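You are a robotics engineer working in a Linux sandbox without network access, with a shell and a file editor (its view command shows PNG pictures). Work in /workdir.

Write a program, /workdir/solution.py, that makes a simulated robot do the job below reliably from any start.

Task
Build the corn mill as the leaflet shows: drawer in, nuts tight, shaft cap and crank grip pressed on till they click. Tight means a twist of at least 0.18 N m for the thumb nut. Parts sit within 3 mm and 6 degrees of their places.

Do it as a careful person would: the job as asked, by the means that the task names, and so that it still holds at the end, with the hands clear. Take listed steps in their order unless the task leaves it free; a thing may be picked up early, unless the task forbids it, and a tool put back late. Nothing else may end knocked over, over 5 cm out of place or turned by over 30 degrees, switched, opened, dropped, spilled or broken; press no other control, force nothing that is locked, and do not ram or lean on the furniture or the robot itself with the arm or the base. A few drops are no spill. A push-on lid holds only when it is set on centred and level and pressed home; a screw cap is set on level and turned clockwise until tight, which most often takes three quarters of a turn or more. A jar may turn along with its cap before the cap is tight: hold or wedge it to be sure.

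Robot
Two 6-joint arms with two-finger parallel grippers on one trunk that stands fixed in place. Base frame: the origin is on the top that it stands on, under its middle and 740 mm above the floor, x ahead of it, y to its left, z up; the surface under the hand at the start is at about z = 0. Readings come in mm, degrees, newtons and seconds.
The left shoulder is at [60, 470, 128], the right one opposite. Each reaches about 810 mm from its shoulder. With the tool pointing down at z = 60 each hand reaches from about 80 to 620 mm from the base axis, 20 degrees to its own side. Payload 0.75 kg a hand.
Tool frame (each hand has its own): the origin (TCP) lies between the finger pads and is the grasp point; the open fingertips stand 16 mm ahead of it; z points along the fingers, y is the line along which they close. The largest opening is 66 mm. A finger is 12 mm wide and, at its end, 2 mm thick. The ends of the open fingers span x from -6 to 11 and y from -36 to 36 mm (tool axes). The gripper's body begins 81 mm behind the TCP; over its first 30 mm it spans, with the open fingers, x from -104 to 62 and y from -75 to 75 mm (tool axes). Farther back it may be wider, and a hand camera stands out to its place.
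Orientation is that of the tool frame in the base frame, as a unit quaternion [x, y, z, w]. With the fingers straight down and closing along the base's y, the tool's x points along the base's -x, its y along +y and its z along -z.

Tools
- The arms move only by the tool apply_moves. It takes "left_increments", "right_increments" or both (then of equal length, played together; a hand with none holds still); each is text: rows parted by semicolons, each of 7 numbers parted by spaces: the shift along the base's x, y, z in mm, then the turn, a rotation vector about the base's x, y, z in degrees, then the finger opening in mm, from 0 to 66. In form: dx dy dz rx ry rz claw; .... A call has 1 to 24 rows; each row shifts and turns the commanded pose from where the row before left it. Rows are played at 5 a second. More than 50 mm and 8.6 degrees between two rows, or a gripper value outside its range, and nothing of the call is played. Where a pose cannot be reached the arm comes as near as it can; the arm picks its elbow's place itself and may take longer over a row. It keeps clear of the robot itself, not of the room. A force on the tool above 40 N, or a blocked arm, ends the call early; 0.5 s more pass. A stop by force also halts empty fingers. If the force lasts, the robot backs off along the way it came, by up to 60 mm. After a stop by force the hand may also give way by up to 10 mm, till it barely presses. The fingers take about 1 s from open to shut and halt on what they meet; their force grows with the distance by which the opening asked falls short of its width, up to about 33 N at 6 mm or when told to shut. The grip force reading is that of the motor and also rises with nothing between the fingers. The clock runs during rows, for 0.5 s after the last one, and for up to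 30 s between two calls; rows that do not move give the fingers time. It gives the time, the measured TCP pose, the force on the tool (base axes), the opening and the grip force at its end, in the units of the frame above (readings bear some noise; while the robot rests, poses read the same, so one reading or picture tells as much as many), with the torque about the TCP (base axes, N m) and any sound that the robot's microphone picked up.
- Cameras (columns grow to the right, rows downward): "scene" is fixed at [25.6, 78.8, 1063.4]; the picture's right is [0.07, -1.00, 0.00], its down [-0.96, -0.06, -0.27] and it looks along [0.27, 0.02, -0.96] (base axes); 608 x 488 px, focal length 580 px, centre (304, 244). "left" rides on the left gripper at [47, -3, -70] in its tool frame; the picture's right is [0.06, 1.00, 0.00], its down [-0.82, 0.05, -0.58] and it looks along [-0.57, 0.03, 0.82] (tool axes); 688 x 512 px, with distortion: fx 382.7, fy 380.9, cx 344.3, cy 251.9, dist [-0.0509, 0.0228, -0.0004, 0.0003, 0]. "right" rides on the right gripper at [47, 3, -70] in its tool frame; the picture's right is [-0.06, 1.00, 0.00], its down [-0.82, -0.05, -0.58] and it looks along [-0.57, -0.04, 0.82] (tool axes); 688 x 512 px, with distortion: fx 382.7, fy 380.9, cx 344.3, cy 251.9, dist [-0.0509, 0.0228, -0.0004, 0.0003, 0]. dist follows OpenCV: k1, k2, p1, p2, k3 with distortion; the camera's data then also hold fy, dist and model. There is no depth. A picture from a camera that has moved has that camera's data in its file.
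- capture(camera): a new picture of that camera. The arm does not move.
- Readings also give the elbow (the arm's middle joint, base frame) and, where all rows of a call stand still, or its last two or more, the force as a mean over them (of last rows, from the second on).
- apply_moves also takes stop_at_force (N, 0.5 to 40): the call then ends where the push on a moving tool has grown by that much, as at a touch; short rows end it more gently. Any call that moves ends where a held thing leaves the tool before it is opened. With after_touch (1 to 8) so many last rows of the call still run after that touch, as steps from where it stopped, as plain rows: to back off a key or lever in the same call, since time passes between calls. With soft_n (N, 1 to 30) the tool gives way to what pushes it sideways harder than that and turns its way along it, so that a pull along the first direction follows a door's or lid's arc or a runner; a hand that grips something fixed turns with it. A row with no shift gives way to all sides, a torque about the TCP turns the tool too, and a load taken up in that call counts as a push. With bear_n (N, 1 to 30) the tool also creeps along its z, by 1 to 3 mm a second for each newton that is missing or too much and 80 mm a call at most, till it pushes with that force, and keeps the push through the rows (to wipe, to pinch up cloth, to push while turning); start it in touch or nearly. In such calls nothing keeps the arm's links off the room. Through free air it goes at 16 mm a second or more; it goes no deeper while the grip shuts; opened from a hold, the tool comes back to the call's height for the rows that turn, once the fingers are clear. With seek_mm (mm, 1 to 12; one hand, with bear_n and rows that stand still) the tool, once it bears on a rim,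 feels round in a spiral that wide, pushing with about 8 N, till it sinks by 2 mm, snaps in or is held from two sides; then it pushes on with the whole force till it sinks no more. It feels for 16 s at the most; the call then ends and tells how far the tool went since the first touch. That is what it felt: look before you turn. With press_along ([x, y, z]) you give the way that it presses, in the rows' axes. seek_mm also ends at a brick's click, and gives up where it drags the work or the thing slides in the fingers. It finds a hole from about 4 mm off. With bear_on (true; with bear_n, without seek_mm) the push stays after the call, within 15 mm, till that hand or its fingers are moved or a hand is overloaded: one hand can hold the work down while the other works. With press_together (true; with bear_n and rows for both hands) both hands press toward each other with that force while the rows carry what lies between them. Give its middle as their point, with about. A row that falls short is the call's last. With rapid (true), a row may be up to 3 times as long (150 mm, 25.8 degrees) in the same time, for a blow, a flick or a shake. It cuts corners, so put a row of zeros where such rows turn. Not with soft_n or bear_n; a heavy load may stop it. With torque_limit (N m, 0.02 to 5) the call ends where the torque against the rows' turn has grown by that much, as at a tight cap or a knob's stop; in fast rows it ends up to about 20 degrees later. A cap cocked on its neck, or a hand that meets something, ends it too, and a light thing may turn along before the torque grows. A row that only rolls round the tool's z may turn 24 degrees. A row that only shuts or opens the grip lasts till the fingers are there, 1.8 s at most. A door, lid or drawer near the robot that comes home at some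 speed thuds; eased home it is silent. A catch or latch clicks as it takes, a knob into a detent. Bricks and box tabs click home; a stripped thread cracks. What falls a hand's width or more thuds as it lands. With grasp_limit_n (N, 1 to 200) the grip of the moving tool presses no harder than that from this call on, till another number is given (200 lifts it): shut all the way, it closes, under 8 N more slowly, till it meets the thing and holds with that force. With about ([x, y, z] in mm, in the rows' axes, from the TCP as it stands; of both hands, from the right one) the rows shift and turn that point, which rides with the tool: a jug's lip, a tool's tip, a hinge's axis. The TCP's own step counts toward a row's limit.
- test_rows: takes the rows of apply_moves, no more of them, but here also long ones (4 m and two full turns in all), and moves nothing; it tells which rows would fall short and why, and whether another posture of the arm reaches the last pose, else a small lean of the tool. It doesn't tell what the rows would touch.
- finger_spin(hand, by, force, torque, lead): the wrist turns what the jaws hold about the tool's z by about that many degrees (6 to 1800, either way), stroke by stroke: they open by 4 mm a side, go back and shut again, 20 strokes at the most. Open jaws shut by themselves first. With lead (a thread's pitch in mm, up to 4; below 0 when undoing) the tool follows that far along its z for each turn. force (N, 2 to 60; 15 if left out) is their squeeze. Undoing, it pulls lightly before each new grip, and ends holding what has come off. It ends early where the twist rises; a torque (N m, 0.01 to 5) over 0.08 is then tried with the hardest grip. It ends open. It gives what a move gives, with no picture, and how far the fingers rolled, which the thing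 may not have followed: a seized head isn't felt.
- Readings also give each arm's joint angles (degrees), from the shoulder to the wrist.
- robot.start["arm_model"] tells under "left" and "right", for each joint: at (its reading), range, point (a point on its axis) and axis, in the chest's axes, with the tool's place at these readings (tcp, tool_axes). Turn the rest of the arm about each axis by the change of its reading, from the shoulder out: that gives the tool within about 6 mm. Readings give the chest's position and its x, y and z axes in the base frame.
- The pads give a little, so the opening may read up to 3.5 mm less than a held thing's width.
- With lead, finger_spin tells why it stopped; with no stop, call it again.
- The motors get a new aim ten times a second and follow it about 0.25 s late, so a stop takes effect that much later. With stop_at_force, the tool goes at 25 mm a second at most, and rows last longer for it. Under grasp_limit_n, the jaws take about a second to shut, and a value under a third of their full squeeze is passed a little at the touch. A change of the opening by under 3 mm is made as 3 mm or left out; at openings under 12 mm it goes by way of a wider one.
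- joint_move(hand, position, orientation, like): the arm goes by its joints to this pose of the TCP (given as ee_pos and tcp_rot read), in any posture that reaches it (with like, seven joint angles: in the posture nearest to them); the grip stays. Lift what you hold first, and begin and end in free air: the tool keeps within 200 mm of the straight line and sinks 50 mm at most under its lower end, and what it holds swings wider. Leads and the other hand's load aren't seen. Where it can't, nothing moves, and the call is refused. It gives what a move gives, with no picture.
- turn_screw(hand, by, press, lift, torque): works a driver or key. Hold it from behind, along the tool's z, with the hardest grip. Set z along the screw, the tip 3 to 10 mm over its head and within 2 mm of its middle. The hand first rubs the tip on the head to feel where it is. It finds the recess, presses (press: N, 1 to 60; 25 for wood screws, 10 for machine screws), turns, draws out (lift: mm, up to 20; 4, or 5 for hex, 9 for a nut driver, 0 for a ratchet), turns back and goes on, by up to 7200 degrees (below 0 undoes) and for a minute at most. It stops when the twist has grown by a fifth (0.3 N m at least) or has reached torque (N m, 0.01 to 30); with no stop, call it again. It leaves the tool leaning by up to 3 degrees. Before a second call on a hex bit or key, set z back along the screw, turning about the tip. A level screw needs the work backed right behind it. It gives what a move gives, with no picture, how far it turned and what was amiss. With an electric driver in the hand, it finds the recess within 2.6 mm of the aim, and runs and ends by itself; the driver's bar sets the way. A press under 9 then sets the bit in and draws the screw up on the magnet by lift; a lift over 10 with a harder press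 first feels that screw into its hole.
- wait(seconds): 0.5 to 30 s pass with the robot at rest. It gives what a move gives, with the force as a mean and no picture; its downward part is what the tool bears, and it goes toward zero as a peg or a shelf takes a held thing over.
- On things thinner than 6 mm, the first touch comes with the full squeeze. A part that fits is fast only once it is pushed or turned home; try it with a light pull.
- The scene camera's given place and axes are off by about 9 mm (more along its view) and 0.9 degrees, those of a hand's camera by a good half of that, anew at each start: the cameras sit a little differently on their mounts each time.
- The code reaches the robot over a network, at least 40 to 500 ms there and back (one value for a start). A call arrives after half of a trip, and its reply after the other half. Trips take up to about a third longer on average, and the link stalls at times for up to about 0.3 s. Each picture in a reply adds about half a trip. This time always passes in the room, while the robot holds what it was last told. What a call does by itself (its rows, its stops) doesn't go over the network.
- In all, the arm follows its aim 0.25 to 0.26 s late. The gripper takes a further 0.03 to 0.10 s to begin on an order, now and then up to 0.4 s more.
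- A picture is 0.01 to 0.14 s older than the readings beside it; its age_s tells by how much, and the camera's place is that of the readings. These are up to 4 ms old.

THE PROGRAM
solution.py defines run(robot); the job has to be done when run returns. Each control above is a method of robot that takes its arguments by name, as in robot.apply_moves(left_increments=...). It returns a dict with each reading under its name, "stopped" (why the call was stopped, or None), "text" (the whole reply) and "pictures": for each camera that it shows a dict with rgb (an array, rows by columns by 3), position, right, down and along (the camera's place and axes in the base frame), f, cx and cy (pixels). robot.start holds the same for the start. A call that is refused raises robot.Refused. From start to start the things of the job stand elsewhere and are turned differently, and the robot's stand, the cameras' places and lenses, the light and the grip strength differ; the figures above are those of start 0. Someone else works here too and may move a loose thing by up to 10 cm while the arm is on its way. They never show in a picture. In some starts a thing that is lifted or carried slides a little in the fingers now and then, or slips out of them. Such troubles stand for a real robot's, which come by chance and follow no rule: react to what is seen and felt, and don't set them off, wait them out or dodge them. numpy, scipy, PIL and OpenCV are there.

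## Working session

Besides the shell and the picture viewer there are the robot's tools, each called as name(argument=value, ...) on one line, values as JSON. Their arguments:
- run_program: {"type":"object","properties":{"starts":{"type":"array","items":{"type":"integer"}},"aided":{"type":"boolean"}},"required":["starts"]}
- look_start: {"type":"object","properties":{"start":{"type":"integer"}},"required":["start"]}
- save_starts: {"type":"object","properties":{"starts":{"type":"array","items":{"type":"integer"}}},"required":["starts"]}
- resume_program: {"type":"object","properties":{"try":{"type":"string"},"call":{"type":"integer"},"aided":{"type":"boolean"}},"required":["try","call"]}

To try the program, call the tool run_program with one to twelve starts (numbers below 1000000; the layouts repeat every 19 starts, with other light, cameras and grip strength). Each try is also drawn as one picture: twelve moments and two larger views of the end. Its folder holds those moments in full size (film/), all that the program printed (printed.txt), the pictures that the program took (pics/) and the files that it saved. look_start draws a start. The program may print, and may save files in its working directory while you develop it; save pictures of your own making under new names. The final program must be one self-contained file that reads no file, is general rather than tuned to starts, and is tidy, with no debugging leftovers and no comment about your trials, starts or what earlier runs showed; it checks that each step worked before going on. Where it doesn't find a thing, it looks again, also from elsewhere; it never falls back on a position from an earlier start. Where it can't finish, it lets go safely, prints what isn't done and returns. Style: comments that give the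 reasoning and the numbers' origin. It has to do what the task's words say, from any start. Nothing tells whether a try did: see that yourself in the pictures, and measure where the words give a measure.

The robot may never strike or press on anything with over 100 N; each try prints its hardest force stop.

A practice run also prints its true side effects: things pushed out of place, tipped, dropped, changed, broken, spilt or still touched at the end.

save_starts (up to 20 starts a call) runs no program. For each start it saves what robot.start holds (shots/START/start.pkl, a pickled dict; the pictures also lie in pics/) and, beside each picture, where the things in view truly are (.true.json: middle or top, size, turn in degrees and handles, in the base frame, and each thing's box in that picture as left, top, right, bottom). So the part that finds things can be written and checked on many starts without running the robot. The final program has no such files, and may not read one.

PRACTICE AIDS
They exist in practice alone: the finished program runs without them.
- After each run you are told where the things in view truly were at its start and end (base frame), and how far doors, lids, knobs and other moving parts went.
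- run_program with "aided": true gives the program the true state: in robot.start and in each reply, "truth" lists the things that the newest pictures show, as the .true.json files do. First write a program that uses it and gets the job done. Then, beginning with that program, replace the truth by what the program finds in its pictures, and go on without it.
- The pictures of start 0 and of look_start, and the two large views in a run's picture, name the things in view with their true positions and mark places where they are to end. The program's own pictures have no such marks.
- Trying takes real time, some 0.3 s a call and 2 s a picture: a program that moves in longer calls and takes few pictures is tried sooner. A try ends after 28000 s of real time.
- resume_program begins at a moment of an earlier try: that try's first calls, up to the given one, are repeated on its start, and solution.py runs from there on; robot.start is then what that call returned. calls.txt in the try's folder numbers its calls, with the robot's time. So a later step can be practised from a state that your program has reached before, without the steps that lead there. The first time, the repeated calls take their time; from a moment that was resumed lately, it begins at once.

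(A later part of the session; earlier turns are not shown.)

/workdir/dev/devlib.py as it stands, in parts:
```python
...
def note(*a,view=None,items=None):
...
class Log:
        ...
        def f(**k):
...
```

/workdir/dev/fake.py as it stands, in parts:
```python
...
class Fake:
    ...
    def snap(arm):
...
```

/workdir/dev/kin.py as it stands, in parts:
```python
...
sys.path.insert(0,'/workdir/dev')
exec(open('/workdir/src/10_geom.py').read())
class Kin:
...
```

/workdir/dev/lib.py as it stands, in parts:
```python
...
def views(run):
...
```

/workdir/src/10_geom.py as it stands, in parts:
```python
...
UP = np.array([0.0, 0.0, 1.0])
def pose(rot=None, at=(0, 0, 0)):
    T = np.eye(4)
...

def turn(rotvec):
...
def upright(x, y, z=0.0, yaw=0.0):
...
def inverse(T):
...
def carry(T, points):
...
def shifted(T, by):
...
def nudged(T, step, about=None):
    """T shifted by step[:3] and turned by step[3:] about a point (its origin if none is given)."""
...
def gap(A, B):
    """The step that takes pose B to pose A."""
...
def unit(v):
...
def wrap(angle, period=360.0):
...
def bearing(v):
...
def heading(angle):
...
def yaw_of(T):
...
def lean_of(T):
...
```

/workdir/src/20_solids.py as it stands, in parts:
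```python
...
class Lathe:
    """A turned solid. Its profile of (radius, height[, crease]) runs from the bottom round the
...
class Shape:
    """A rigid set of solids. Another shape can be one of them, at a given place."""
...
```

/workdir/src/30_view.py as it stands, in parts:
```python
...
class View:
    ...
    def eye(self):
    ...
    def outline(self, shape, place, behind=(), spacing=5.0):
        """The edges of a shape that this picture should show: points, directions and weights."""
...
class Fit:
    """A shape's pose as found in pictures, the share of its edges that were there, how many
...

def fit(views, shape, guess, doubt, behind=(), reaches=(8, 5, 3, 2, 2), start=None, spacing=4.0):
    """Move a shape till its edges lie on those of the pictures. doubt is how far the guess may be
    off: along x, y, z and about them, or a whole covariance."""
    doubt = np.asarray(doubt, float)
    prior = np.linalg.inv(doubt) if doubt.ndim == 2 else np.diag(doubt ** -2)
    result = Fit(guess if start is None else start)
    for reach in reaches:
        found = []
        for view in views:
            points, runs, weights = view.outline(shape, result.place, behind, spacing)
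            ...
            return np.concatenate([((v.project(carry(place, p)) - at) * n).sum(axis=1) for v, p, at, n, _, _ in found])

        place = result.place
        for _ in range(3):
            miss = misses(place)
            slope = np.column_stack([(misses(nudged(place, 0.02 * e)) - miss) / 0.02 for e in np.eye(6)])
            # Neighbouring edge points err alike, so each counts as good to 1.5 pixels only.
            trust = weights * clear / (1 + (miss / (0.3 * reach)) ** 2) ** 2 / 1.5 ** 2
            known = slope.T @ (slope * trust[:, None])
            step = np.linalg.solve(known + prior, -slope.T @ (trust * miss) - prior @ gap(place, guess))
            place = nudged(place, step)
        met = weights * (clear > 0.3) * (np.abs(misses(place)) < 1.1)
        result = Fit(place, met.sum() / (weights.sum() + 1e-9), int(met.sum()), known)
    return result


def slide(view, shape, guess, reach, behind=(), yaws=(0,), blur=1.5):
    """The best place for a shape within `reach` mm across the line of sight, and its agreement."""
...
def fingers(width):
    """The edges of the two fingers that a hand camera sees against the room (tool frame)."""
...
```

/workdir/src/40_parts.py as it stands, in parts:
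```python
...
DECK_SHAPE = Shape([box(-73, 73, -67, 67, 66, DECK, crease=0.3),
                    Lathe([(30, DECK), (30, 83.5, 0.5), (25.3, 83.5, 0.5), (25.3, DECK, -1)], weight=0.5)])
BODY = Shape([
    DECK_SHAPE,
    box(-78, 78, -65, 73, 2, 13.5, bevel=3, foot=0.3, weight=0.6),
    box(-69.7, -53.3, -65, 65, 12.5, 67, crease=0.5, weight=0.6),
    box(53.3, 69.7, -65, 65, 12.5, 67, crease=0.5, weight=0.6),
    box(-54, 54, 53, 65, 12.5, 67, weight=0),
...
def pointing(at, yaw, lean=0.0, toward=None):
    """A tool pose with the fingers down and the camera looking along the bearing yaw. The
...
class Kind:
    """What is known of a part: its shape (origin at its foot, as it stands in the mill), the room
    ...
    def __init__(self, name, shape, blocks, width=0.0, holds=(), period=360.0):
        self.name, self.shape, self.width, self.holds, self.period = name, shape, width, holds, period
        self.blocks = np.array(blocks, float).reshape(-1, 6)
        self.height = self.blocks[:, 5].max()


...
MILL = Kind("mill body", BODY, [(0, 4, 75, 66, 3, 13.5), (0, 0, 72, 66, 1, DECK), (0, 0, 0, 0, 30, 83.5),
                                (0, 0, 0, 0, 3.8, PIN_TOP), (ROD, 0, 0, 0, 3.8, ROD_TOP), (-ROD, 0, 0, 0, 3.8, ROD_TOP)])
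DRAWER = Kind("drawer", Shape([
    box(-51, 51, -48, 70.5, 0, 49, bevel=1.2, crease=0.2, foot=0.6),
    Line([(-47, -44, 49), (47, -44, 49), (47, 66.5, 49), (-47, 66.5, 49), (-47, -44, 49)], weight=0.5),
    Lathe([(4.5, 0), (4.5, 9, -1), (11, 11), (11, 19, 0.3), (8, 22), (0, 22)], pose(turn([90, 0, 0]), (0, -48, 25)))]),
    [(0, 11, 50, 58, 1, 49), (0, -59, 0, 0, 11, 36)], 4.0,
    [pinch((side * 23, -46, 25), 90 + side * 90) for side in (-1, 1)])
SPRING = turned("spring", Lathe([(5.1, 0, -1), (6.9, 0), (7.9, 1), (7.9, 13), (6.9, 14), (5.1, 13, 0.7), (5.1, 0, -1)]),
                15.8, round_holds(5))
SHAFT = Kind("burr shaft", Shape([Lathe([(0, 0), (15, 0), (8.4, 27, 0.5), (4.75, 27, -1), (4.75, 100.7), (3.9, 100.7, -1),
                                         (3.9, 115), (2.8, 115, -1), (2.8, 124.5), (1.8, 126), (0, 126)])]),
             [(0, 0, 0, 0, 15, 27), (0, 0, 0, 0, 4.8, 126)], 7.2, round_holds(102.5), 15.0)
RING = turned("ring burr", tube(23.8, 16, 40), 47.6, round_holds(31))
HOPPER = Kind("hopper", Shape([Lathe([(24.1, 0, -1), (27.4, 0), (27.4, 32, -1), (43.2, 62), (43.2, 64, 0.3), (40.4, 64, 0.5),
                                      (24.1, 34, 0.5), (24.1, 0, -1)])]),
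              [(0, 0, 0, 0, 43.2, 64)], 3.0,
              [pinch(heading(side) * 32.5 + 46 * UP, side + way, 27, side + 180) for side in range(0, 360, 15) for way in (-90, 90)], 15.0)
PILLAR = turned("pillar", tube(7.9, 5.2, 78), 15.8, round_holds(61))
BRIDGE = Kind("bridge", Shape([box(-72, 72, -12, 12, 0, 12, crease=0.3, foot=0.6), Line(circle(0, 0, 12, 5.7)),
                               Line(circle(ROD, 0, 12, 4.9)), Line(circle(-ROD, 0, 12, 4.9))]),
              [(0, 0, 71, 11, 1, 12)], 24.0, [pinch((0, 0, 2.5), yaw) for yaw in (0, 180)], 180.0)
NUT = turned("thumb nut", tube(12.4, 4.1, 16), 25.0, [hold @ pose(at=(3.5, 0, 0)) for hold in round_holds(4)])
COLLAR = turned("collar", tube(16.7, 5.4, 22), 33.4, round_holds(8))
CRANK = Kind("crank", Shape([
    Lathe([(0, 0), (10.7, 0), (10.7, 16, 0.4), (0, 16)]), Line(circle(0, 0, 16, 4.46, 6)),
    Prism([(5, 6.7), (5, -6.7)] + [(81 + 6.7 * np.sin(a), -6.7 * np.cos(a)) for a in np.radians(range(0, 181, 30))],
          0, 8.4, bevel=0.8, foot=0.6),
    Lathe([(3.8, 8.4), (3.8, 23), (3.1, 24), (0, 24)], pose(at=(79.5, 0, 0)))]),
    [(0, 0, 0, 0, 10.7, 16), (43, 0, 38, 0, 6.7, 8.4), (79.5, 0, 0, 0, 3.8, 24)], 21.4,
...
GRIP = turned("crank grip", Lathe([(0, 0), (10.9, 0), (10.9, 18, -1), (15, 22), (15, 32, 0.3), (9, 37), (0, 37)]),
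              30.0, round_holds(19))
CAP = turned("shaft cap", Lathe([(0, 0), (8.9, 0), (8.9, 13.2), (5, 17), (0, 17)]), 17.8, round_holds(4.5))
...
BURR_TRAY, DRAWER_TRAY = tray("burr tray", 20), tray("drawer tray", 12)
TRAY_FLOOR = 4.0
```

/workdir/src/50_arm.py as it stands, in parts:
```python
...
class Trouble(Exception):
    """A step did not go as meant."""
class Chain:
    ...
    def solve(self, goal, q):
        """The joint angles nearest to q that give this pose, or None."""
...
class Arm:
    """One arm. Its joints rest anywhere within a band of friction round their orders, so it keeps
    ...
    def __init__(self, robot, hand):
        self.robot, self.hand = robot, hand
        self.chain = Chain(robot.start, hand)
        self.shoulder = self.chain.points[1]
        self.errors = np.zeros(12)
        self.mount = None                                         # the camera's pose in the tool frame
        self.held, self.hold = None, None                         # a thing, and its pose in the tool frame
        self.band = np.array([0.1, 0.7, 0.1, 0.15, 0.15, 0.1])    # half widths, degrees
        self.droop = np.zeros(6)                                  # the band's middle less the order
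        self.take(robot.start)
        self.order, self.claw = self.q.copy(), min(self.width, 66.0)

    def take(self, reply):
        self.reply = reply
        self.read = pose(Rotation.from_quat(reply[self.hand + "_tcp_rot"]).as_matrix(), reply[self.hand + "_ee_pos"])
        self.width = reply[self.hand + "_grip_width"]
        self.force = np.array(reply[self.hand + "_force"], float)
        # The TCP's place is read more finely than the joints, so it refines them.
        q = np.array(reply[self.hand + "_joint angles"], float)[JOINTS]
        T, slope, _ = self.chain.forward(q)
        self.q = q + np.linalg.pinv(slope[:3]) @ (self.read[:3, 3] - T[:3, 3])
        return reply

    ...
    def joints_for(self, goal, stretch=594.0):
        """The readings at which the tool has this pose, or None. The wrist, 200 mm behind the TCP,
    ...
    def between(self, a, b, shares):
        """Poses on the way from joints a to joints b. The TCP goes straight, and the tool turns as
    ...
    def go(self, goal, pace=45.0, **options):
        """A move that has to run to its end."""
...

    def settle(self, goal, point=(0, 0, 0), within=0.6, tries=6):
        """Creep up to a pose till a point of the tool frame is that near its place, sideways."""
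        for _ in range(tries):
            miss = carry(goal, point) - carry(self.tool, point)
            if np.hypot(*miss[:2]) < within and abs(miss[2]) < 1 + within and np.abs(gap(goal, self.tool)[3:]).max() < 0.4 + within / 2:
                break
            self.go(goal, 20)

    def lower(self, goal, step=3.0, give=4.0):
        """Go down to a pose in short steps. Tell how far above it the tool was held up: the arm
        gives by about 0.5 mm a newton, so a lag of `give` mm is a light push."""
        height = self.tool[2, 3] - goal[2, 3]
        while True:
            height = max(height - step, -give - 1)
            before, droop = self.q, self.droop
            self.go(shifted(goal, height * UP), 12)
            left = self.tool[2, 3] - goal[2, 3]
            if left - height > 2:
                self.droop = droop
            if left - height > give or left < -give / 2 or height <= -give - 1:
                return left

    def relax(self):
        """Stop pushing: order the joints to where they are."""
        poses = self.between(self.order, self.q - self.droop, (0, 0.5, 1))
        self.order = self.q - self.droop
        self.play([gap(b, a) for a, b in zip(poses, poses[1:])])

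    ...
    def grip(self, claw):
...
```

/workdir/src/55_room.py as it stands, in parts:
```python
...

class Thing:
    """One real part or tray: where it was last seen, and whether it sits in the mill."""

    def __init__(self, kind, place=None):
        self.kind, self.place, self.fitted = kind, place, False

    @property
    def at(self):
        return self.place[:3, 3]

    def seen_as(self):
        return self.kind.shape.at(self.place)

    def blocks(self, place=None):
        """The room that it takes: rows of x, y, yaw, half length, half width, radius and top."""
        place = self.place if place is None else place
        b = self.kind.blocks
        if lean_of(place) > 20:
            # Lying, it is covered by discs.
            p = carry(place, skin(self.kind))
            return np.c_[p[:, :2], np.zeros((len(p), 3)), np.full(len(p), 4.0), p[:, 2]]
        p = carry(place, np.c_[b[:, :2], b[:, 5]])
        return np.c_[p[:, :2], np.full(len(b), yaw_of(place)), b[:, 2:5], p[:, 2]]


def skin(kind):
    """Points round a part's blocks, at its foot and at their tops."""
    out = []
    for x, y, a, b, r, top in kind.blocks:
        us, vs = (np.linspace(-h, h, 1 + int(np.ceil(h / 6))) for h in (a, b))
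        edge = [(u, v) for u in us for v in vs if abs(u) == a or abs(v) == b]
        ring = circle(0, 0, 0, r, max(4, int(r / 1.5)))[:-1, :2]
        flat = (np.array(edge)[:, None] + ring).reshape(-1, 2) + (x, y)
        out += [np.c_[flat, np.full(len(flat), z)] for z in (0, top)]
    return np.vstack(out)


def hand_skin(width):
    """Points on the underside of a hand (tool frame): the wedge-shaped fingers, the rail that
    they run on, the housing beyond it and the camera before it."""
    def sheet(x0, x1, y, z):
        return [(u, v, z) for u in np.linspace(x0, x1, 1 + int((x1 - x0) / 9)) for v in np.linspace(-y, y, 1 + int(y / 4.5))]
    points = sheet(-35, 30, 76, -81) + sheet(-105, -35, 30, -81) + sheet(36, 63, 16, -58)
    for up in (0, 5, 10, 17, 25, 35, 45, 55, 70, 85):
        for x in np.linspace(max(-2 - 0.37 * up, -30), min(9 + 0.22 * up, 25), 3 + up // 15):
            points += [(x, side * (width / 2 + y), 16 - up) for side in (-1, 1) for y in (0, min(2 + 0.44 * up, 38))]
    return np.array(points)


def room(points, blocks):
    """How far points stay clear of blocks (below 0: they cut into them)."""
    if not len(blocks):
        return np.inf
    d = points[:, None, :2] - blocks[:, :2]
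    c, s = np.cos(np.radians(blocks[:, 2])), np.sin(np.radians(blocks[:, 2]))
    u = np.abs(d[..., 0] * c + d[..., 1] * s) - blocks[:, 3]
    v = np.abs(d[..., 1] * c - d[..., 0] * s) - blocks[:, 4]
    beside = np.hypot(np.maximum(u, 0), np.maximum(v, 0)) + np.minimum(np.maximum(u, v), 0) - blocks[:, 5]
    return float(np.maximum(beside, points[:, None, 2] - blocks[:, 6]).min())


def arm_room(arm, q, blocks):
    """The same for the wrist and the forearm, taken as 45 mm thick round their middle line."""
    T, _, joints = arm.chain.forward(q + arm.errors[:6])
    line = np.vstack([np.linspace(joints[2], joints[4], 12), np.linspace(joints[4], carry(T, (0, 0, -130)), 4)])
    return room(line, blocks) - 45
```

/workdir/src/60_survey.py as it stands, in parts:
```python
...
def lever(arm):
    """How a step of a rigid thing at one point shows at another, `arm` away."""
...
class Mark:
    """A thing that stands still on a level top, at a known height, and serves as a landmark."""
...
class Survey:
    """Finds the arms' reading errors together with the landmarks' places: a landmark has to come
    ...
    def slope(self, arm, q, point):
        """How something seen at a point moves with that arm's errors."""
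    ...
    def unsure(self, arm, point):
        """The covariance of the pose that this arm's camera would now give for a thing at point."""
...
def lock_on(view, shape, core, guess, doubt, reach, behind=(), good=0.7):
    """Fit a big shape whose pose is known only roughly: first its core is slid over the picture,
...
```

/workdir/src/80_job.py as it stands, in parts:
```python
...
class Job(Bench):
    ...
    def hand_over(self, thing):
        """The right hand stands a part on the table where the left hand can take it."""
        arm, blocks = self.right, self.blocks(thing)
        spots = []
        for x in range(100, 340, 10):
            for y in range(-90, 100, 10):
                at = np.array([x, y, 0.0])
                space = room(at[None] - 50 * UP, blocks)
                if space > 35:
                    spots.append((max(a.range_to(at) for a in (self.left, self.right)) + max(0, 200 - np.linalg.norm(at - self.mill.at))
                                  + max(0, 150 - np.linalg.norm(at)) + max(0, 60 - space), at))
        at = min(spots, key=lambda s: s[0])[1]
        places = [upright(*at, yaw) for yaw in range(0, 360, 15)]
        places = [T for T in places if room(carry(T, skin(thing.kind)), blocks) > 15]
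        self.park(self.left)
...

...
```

View /tmp/a.png

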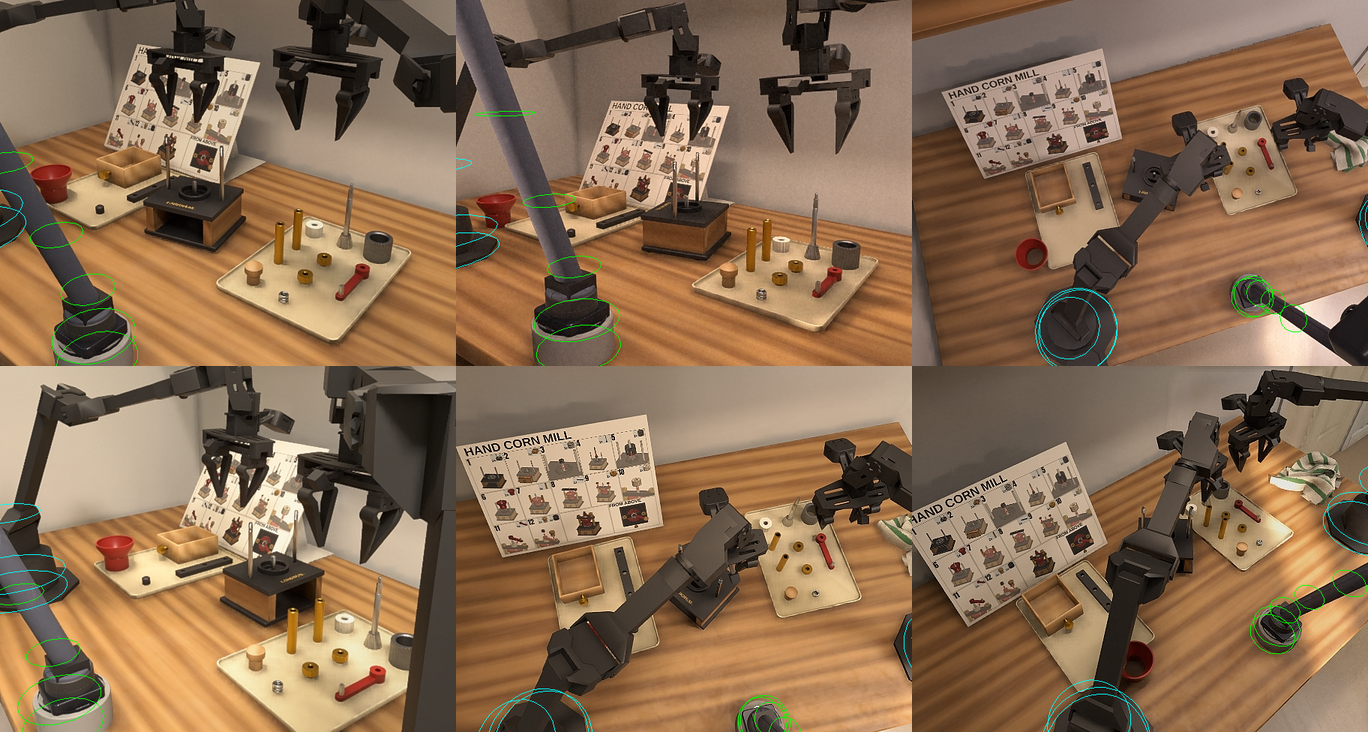

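```bash
cd /workdir; python3 - <<'E'
import sys; sys.path.insert(0,'dev')
from devlib import *
L=load('022'); print(repr(L[3][2]['heard']))
s=open('src/50_arm.py').read()
a=s.index("    def lower(self, goal"); b=s.index("    def relax(self)")
s=s[:a]+'''    def advance(self, goal, way, step, give, press=False, learn=True):
        """Go on to a pose in short steps along `way`; with `press`, till something bears against
        the hand. Tell how far short of the pose it came. The arm gives by about 1 mm a newton,
        so it is taken as held up once it lags by `give` mm."""
        lead = left = (goal - self.tool)[:3, 3] @ way
        while True:
            lead, droop = max(lead - step, -give - 3 if press else min(-1.0, lead - 2)), self.droop
            self.go(shifted(goal, -lead * way), 14, learn=learn)
            left = (goal - self.tool)[:3, 3] @ way
            if left - lead > 2:
                self.droop = droop
            if left - lead > give or left < (-3 if press else 1) or lead <= -give - 3:
                return left

'''+s[b:]
s=s.replace("        self.take(robot.start)\n","        self.snaps = 0                                            # how often something was heard to snap in\n        self.take(robot.start)\n")
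s=s.replace("        self.reply = reply\n","        self.reply = reply\n        self.snaps += any(word in str(reply.get(\"heard\")) for word in (\"snap\", \"click\"))\n")
s=s.replace('''    def settle(self, goal, point=(0, 0, 0), within=0.6, tries=6):''','''    def settle(self, goal, point=(0, 0, 16), within=0.6, tries=6):''')
open('src/50_arm.py','w').write(s)

s=open('src/55_room.py').read()
a=s.index("def room(points"); b=s.index("def arm_room")
s=s[:a]+'''def rooms(points, blocks):
    """How far each point stays clear of the blocks (below 0: it lies in one)."""
    d = points[..., None, :2] - blocks[:, :2]
    c, s = np.cos(np.radians(blocks[:, 2])), np.sin(np.radians(blocks[:, 2]))
    u = np.abs(d[..., 0] * c + d[..., 1] * s) - blocks[:, 3]
    v = np.abs(d[..., 1] * c - d[..., 0] * s) - blocks[:, 4]
    beside = np.hypot(np.maximum(u, 0), np.maximum(v, 0)) + np.minimum(np.maximum(u, v), 0) - blocks[:, 5]
    return np.maximum(beside, points[..., None, 2] - blocks[:, 6]).min(axis=-1, initial=np.inf)


def room(points, blocks):
    return float(rooms(points, blocks).min())


def table_room(points, blocks):
    """The same along the table, whatever the heights."""
    return rooms(points * (1, 1, 0) - 999 * UP, blocks)


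def grid(xs, ys):
    return np.array([(x, y, 0.0) for x in xs for y in ys])


'''+s[b:]
s=s.replace('''def hand_skin(width):
    """Points on the underside of a hand (tool frame): the wedge-shaped fingers, the rail that
    they run on, the housing beyond it and the camera before it."""''','''@functools.lru_cache(None)
def hand_skin(width):
    """Points on the underside of a hand (tool frame): the wedge-shaped fingers, the rail that
    they run on, the housing beyond it and the camera before it."""''').replace("def skin(kind):","@functools.lru_cache(None)\ndef skin(kind):")
open('src/55_room.py','w').write(s)
s=open('src/10_geom.py').read(); open('src/10_geom.py','w').write("import functools\n\n"+s)

s=open('src/30_view.py').read()
s=s.replace('''            known = slope.T @ (slope * trust[:, None])
            step = np.linalg.solve(known + prior, -slope.T @ (trust * miss) - prior @ gap(place, guess))
''','''            known, pull = slope.T @ (slope * trust[:, None]), slope.T @ (trust * miss)
            if len(views) == 1:
                # A thing that is a little smaller than its shape would seem farther away.
                farther = np.r_[(place[:3, 3] - views[0].eye) * size_doubt, 0, 0, 0]
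                taken = np.outer(known @ farther, farther) / (1 + farther @ known @ farther)
                known, pull = known - taken @ known, pull - taken @ pull
            step = np.linalg.solve(known + prior, -pull - prior @ gap(place, guess))
''').replace("start=None, spacing=4.0):\n    \"\"\"Move","start=None, spacing=4.0, size_doubt=0.0):\n    \"\"\"Move")
open('src/30_view.py','w').write(s)
E
cat > src/70_bench.py <<'E'


# ------------------------------------------------------------------------------- getting about

def drawn_back(tool, rise):
    """A pose `rise` higher, to which the fingers slide along their pads."""
    along = UP - tool[:3, 1] * tool[2, 1]
    return shifted(tool, along * rise / along[2])


def raised(arm, tool, height):
    """That pose at no less than this height, drawn in or out as far as the arm's reach demands."""
    if height <= tool[2, 3]:
        return tool
    inward = unit((arm.shoulder - tool[:3, 3]) * (1, 1, 0))
    for back in (0, 10, 20, 30, 45, 60, -20, -40, -70):
        up = shifted(tool, (height - tool[2, 3]) * UP + back * inward)
        if arm.joints_for(up) is not None:
            return up
    return None


class Bench:
    """The two arms and all that stands between them."""

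    def __init__(self, robot):
        self.robot = robot
        self.arms = self.left, self.right = Arm(robot, "left"), Arm(robot, "right")
        self.mill = Thing(MILL)
        self.trays = [Thing(BURR_TRAY), Thing(DRAWER_TRAY)]
        self.parts = [Thing(kind) for kind in KIT]

    def blocks(self, *without):
        """All that is in the way, but for some things and what the hands hold."""
        rows = [MAST] + [[(*arm.shoulder[:2], 0, 0, 0, 105, 40), (*arm.shoulder[:2], 0, 0, 0, 70, 170)] for arm in self.arms]
        tray = self.trays[1].place
        if tray is not None:
            # The leaflet stands just behind the drawer's tray and leans back.
            back = heading(wrap(yaw_of(tray), 180))
            rows.append([(*(tray[:3, 3] + (212 + 0.25 * z) * back)[:2], bearing(back), 50, 230, 0, z + 60) for z in range(0, 300, 60)])
        without += (self.left.held, self.right.held)
        return np.vstack(rows + [t.blocks() for t in [self.mill] + self.trays + self.parts if t.place is not None and t not in without])

    def floor(self, points):
        """The height of what things stand on there."""
        trays = np.vstack([np.zeros((0, 7))] + [t.blocks() for t in self.trays if t.place is not None])
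        return TRAY_FLOOR * (table_room(points, trays) < -3)

    @staticmethod
    def clear(arm, tool, width, blocks, load=None):
        """How much room a hand at this pose would have; far below 0 if it is out of reach."""
        q = arm.joints_for(tool, 597.0)
        if q is None:
            return -999.0
        points = carry(tool, hand_skin(round(width)) if load is None else np.vstack([hand_skin(round(width)), load]))
        near = blocks[np.hypot(*(blocks[:, :2] - tool[:2, 3]).T) < 190 + blocks[:, 3:6].sum(axis=1)]
        return min(room(points, near), arm_room(arm, q, blocks))

    def route(self, arm, goal, width):
        """Poses that lead up, over and down to the goal, as low and straight as leaves a finger's
        width of room. Where there is not that much, the roomiest way is taken."""
        start, blocks = arm.tool, self.blocks()
        load = None if arm.held is None else carry(arm.hold, skin(arm.held.kind))

        def room_along(stops, least):
            space = 12.0
            for ends in zip(stops, stops[1:]):
                a, b = (arm.q if T is start else arm.joints_for(T, 601.0) for T in ends)
                if a is None or b is None:
                    return -999.0
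                count = 3 + int(max(np.linalg.norm(gap(*ends)[:3]) / 20, abs(a[5] - b[5]) / 14))
                for T in arm.between(a + arm.errors[:6], b + arm.errors[:6], np.linspace(0, 1, count)[1:-1]):
                    lowest = carry(T, [(0, 0, 16)] if load is None else load)[:, 2].min()
                    space = min(space, lowest, self.clear(arm, T, width, blocks, load))
                    if space <= least:
                        return space
            return space

        best = (1.0, None)
        for swerve in (0, -110, 110):
            for height in np.arange(min(start[2, 3], goal[2, 3]), 400, 16):
                stops = [raised(arm, T, height) for T in (start, goal)]
                if any(T is None for T in stops):
                    continue
                if swerve:
                    ends = [arm.q if T is start else arm.joints_for(T, 601.0) for T in stops]
                    middle = arm.between(*(q + arm.errors[:6] for q in ends), [0.5])[0]
                    stops.insert(1, shifted(middle, swerve * unit((middle[:3, 3] - arm.shoulder) * (1, 1, 0))))
                space = room_along(stops, best[0])
                if space > best[0]:
                    best = (space, stops)
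                if space >= 12:
                    return stops
        return best[1]

    def travel(self, arm, goal, claw=None):
        stops = None if arm.joints_for(goal, 601.0) is None else self.route(arm, goal, max(arm.width, claw or 0))
        if stops is None:
            raise Trouble(f"the {arm.hand} hand has no free way to {np.round(goal[:3, 3])}")
        pace = 45 if arm.held is None else 32
        if np.abs(gap(stops[0], arm.tool)).max() > 4:
            arm.go(stops[0], pace)
        for stop in stops[1:]:
            if np.abs(gap(stop, goal)).max() > 4:
                arm.go(stop, pace, claw=claw)
        arm.go(goal, pace, claw=claw)

    def clear_for(self, arm):
        """Take the other hand out of this one's way, to its own side."""
        other = self.right if arm is self.left else self.left
        side = np.sign(other.shoulder[1])
        if other.tool[1, 3] * side < 310 or other.tool[2, 3] < 190:
            self.travel(other, pointing((250, 350 * side, 230), -30 * side))
E
cat > src/72_look.py <<'E'


# ---------------------------------------------------------------------------------------- looking

def doubt_at(place, pivot, along, about):
    """The covariance of a pose that may be off along and about the axes of `pivot`."""
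    M = lever(place[:3, 3] - pivot[:3, 3]) @ np.kron(np.eye(2), pivot[:3, :3])
    return M @ np.diag(np.r_[along, about] ** 2.0) @ M.T


def levelled(place, z=None):
    return upright(*place[:2, 3], place[2, 3] if z is None else z, yaw_of(place))


class Lookout(Bench):
    """Measures things that are about where they are expected."""

    def __init__(self, robot):
        super().__init__(robot)
        self.survey, self.mark = Survey(self.arms), None

    def view_of(self, arm, point, side=0.0, drop=200.0):
        """A pose, `drop` above a point, from which the hand's camera shows it just below the
        fingertips, or farther up between them where the arm cannot get that near."""
        out, blocks = bearing(point - arm.shoulder) + side, self.blocks()
        for back in (0, 20, 40, 70, 100, 140, -40, -80):
            for lean in (0, 12, 24):
                tool = pointing(point + drop * UP - (0.43 * drop + back + 3.5 * lean) * heading(out), out, lean)
                if arm.joints_for(tool) is not None and self.clear(arm, tool, 66, blocks) > 15:
                    return tool
        return None

    def look_at(self, arm, point, side=0.0, drop=200.0):
        """A picture of a point, or None if the hand cannot get to see it from that side."""
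        tool = self.view_of(arm, point, side, drop)
        if tool is None or self.route(arm, tool, 66) is None:
            return None
        self.clear_for(arm)
        self.travel(arm, tool, 66 if arm.held is None else None)
        return snap(arm)

    def screens(self, view, *without):
        """The shapes that may hide something in this picture."""
        held = view.arm.held
        things = [t for t in [self.mill] + self.parts if (t.fitted or t is self.mill) and t.place is not None and t not in without]
        shapes = [t.seen_as() for t in things if np.linalg.norm((t.at - view.eye)[:2]) < 400]
        return shapes + ([] if held is None or held in without else [held.kind.shape.at(view.tool @ view.arm.hold)])

    def put_mill(self, place):
        for part in self.parts:
            if part.seat is not None:
                part.place = place @ part.seat
        self.mill.place = place

    def sight_mill(self, view, loose=False):
        """Measure the mill's body in a picture, which also teaches the arm its reading errors.
        Tell whether it was there, or None if the picture could not show enough of it."""
        guess, behind = self.mill.place if self.mark is None else self.mark.place, self.screens(view, self.mill)
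        if len(view.outline(BODY, guess, behind, 4.0)[0]) < 45:
            return None
        doubt = 4 * self.survey.unsure(view.arm, guess[:3, 3]) + np.diag([1.5, 1.5, 0.5, 0.2, 0.2, 1.0]) ** 2
        found = Fit(guess) if loose else fit([view], BODY, guess, doubt, behind, (8, 5, 3, 2))
        if found.share < 0.6:
            found = lock_on(view, BODY, DECK_SHAPE, guess, doubt + np.diag([30, 30, 0, 0, 0, 10]) ** 2, 45, behind)
        note("mill", found.share, found.count, gap(found.place, guess), view=view, items=[(BODY, found.place, behind)])
        if found.share < 0.55 or found.count < 25:
            return False
        off = gap(found.place, guess)
        if self.mark is None or off @ np.linalg.solve(doubt, off) > 12:
            self.mark = Mark(levelled(found.place, 0.0))    # it stands somewhere new
        self.survey.add(view, self.mark, found)
        # The picture moves with the arm's corrected pose. The mill is then taken just as this
        # picture shows it, which leaves the arm's play out of the moves that follow.
        self.put_mill(view.arm.tool @ inverse(view.tool) @ found.place)
        view.tool, view.place = view.arm.tool, view.arm.tool @ view.arm.mount
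        return True

    def study_mill(self, arm, sides, loose=False):
        """Measure the mill from several sides; tell in how many pictures it was found."""
        seen = 0
        for side in sides:
            view = self.look_at(arm, self.mill.at + 60 * UP, side, 215)
            seen += view is not None and bool(self.sight_mill(view, loose and not seen))
        return seen

    def sight(self, view, thing, reach=14.0):
        """Measure a loose thing that is about where it was seen last."""
        guess, shape = thing.place, thing.kind.shape
        behind = self.screens(view, thing)
        start = slide(view, shape, guess, reach, behind, (0,) if thing.kind.round else (-5, 0, 5))[0]
        doubt = self.survey.unsure(view.arm, guess[:3, 3]) + np.diag([reach, reach, 0.5, 0.3, 0.3, 6.0]) ** 2
        found = fit([view], shape, guess, doubt, behind, (6, 4, 3, 2), start, size_doubt=0.01)
        note("sight " + thing.kind.name, found.share, found.count, gap(found.place, guess), view=view, items=[(shape, found.place, behind)])
        if found.share < 0.35 or found.count < 12:
            return False
        spin = 0 if thing.kind.round else gap(found.place, guess)[5]
        thing.place = pose(turn(spin * UP) @ guess[:3, :3], found.place[:3, 3])
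        return True

    def sight_held(self, view):
        """Measure how the held thing lies between the fingers."""
        arm = view.arm
        shape, guess = arm.held.kind.shape, view.tool @ arm.hold
        pads, behind = view.tool @ pose(at=(3, 0, 10)), self.screens(view, arm.held)
        doubt = doubt_at(guess, pads, (1.5, 0.7, 1.0), (1.0, 1.5, 1.0))
        found = fit([view], shape, guess, doubt, behind, (8, 5, 3, 2, 2), size_doubt=0.01)
        if found.share < 0.55:
            # It may have slid or swung in the grip.
            doubt = doubt_at(guess, pads, (5.0, 1.0, 6.0), (2.0, 10.0, 3.0))
            for angle in (0, -6, 6, -14, 14):
                swung = nudged(guess, np.r_[0, 0, 0, angle * pads[:3, 1]], pads[:3, 3])
                start = slide(view, shape, swung, 10, behind)[0]
                other = fit([view], shape, guess, doubt, behind, (8, 5, 3, 2, 2), start, size_doubt=0.01)
                if other.share > found.share + 0.12:
                    found = other
        note("held " + arm.held.kind.name, found.share, found.count, arm.width, gap(inverse(view.tool) @ found.place, arm.hold), view=view, items=[(shape, found.place, behind)])
        if found.share < 0.3:
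            raise Trouble(f"the {arm.held.kind.name} is not seen between the fingers")
        arm.hold = inverse(view.tool) @ found.place

    def sight_fitted(self, view, thing):
        """Where a part is that has just been let go on the mill, or None if it is not seen."""
        guess, behind, shape = thing.place, self.screens(view, thing), thing.kind.shape
        doubt = np.diag([1.0, 1.0, 6.0, 2.0, 2.0, 3.0]) ** 2
        tries = [fit([view], shape, guess, doubt, behind, (5, 3, 2), shifted(guess, z * UP), size_doubt=0.01) for z in (0, 4, 8, 13, 19)]
        found = max(tries, key=lambda f: f.share - 0.008 * abs(f.place[2, 3] - guess[2, 3]))
        note("fitted " + thing.kind.name, found.share, found.count, gap(found.place, guess), view=view, items=[(shape, found.place, behind)])
        return found.place if found.share > 0.3 and found.count > 8 else None
E
cat > src/78_hands.py <<'E'


# ----------------------------------------------------------------------------- taking and putting

def opening(kind):
    return min(66.0, kind.width + 18)


def hover(thing, tool):
    """How far above its hold a hand waits, with the fingertips just over the thing's top."""
    return max(14.0, thing.blocks()[:, 6].max() + 14 - carry(tool, (3.5, 0, 16))[2])


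class Hands(Finder):
    def awkwardness(self, arm, tool, rise, width, blocks):
        """What speaks against working at this pose and `rise` above it: little room, a twisted
        wrist, a stretched arm, a leaning hand."""
        high = drawn_back(tool, rise)
        if arm.joints_for(high) is None:
            return np.inf
        space = min(self.clear(arm, T, width, blocks) for T in (tool, high))
        if space < 1:
            return np.inf
        q, stretch = arm.joints_for(tool, 601.0), np.linalg.norm(carry(high, (0, 0, -200)) - arm.shoulder)
        return (2 * max(0, 10 - space) + abs(q[5]) / 25 + max(0, abs(q[5]) - 150) + abs(q[3]) / 6
                + max(0, stretch - 560) / 3 + (180 - lean_of(tool)) / 3)

    def choose(self, arm, thing, places, rise, extra=lambda tool: 0):
        """The best way to hold a thing, given where it is and the places where it may go."""
        kind, blocks = thing.kind, self.blocks(thing, *self.trays)
        costs, best = {}, (np.inf, None, None)
        for hold in kind.holds:
            tool = thing.place @ hold
            if (180 - lean_of(tool)) / 1.5 > best[0]:
                continue
            first = self.awkwardness(arm, tool, hover(thing, tool), opening(kind), blocks)
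            for place in places if first < best[0] else ():
                tool = place @ hold
                key = tuple(np.round(tool[:3].ravel(), 1))
                if key not in costs:
                    costs[key] = self.awkwardness(arm, tool, rise, kind.width + 9, blocks) + extra(tool)
                if first + costs[key] < best[0]:
                    best = (first + costs[key], hold, place)
        if best[1] is None:
            raise Trouble(f"the {arm.hand} hand finds no way to take the {kind.name}")
        return best[1:]

    def pick(self, arm, thing, hold):
        kind = thing.kind
        rise = hover(thing, thing.place @ hold)
        self.clear_for(arm)
        self.travel(arm, drawn_back(thing.place @ hold, rise), opening(kind))
        if not self.sight(snap(arm), thing):
            thing.lose()
            raise Trouble(f"the {kind.name} is no longer where it was")
        goal = thing.place @ hold
        arm.settle(drawn_back(goal, rise - 6), within=1.5, tries=3)
        arm.go(drawn_back(goal, 3), 12)
        arm.settle(goal, within=0.9, tries=4)
        width = arm.grip(0)
        if not max(0.8, kind.width - 4.5) < width < kind.width + 4:
            arm.grip(opening(kind))
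            arm.go(drawn_back(goal, rise), 20)
            thing.lose()
            raise Trouble(f"the fingers closed to {width:.1f} mm on the {kind.name}")
        # Closing centres the thing between the pads.
        arm.held, arm.hold = thing, inverse(arm.tool) @ thing.place
        arm.hold[1, 3] = inverse(hold)[1, 3]
        thing.seat = None
        arm.go(shifted(goal, 24 * UP), 15)    # clear of the tray's pegs

    def let_go(self, arm, rise):
        thing, tool = arm.held, arm.tool
        thing.place = tool @ arm.hold
        arm.relax()
        arm.grip(thing.kind.width + 10)
        arm.held = None
        arm.go(drawn_back(tool, rise), 20)

    def put(self, arm, place):
        """Stand the held thing on the table."""
        thing = arm.held
        self.travel(arm, shifted(place, 14 * UP) @ inverse(arm.hold))
        self.sight_held(snap(arm))
        goal = place @ inverse(arm.hold)
        arm.go(shifted(goal, 5 * UP), 15)
        arm.advance(goal, -UP, 2.5, 4.0, press=True)
        thing.place = place
        self.let_go(arm, hover(thing, goal))
        thing.place = shifted(place, (thing.at - place[:3, 3]) * (1, 1, 0))

    def spots(self, mill_at, blocks):
        """Points of the table that both hands reach, and what speaks against each as a place to
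        hand over, with the mill at mill_at: a long reach, little room, the mill under the arm."""
        points = grid(range(105, 340, 15), range(-90, 100, 15))
        reach = np.max([np.linalg.norm((points - arm.shoulder)[:, :2], axis=1) for arm in self.arms], axis=0)
        space = table_room(points, blocks)
        to_mill = (np.asarray(mill_at)[..., None, :] - points)[..., :2]
        to_shoulder = unit((self.left.shoulder - points)[:, :2])
        beside = np.abs(to_mill[..., 0] * to_shoulder[:, 1] - to_mill[..., 1] * to_shoulder[:, 0])
        apart = np.linalg.norm(to_mill, axis=-1)
        cost = (reach - 470) / 2 + 2 * np.maximum(0, reach - 530) + np.maximum(0, 65 - space) + np.maximum(0, 190 - apart)
        return points, cost + np.maximum(0, 100 - beside) / 3 + 999 * ((space < 35) | (apart < 135))

    def hand_over(self, thing):
        """The right hand stands a part on the table where the left hand can take it."""
        blocks = self.blocks(thing)
        points, costs = self.spots(self.mill.at, self.blocks(thing, self.mill))
        for k in np.argsort(costs)[:24:3]:
            places = [upright(*points[k], yaw) for yaw in range(0, 360, 15)]
            places = [T for T in places if room(carry(T, skin(thing.kind)), blocks) > 15]
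            try:
                hold, place = self.choose(self.right, thing, places, 35)
                self.choose(self.left, Thing(thing.kind, place), [place], 0)
            except Trouble:
                continue
            self.pick(self.right, thing, hold)
            return self.put(self.right, place)
        raise Trouble(f"there is no place to hand over the {thing.kind.name}")
E
python3 - <<'E'
s=open('/workdir/src/55_room.py').read()
s=s.replace('''    def __init__(self, kind, place=None):
        self.kind, self.place, self.fitted = kind, place, False
''','''    def __init__(self, kind, place=None):
        self.kind, self.place = kind, place
        self.seat = None       # its pose in the mill, once it is on it
        self.lost_at = None    # where to begin looking for it

    @property
    def fitted(self):
        return self.seat is not None

    def lose(self, near=None):
        self.lost_at, self.place, self.seat = self.at if near is None else near, None, None
''')
s=s.replace('''class Thing:''','''# Blocks are rows of x, y, yaw, half length, half width, corner radius and top.
MAST = [(0, 0, 0, 0, 0, 52, 70), (0, 0, 0, 0, 0, 34, 130), (-35, 0, 0, 0, 0, 30, 240), (-80, 0, 0, 0, 0, 30, 700)]


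class Thing:''').replace('''        """The room that it takes: rows of x, y, yaw, half length, half width, radius and top."""\n''','')
open('/workdir/src/55_room.py','w').write(s)
s=open('/workdir/src/40_parts.py').read()
s=s.replace("        self.height = self.blocks[:, 5].max()\n","        self.height, self.round = self.blocks[:, 5].max(), period < 20\n")
s+='''KIT = (DRAWER, SPRING, SHAFT, RING, HOPPER, PILLAR, PILLAR, BRIDGE, NUT, NUT, COLLAR, CRANK, GRIP, CAP)
'''
s=s.replace('''HOPPER = Kind("hopper", Shape([Lathe([(24.1, 0, -1), (27.4, 0), (27.4, 32, -1), (43.2, 62), (43.2, 64, 0.3), (40.4, 64, 0.5),
                                      (24.1, 34, 0.5), (24.1, 0, -1)])]),''','''HOPPER = Kind("hopper", Shape([Lathe([(24.1, 0, -1), (27.4, 0), (27.4, 32, -1), (43.2, 59), (43.2, 64, 0.3), (40.4, 64, 0.5),
                                      (40.4, 60, -1), (24.1, 34, 0.5), (24.1, 0, -1)])]),''')
s=s.replace("[(0, 0, 0, 0, 43.2, 64)], 3.0,","[(0, 0, 0, 0, 43.2, 64)], 4.5,")
open('/workdir/src/40_parts.py','w').write(s)
E
```

```text
'snap'
```

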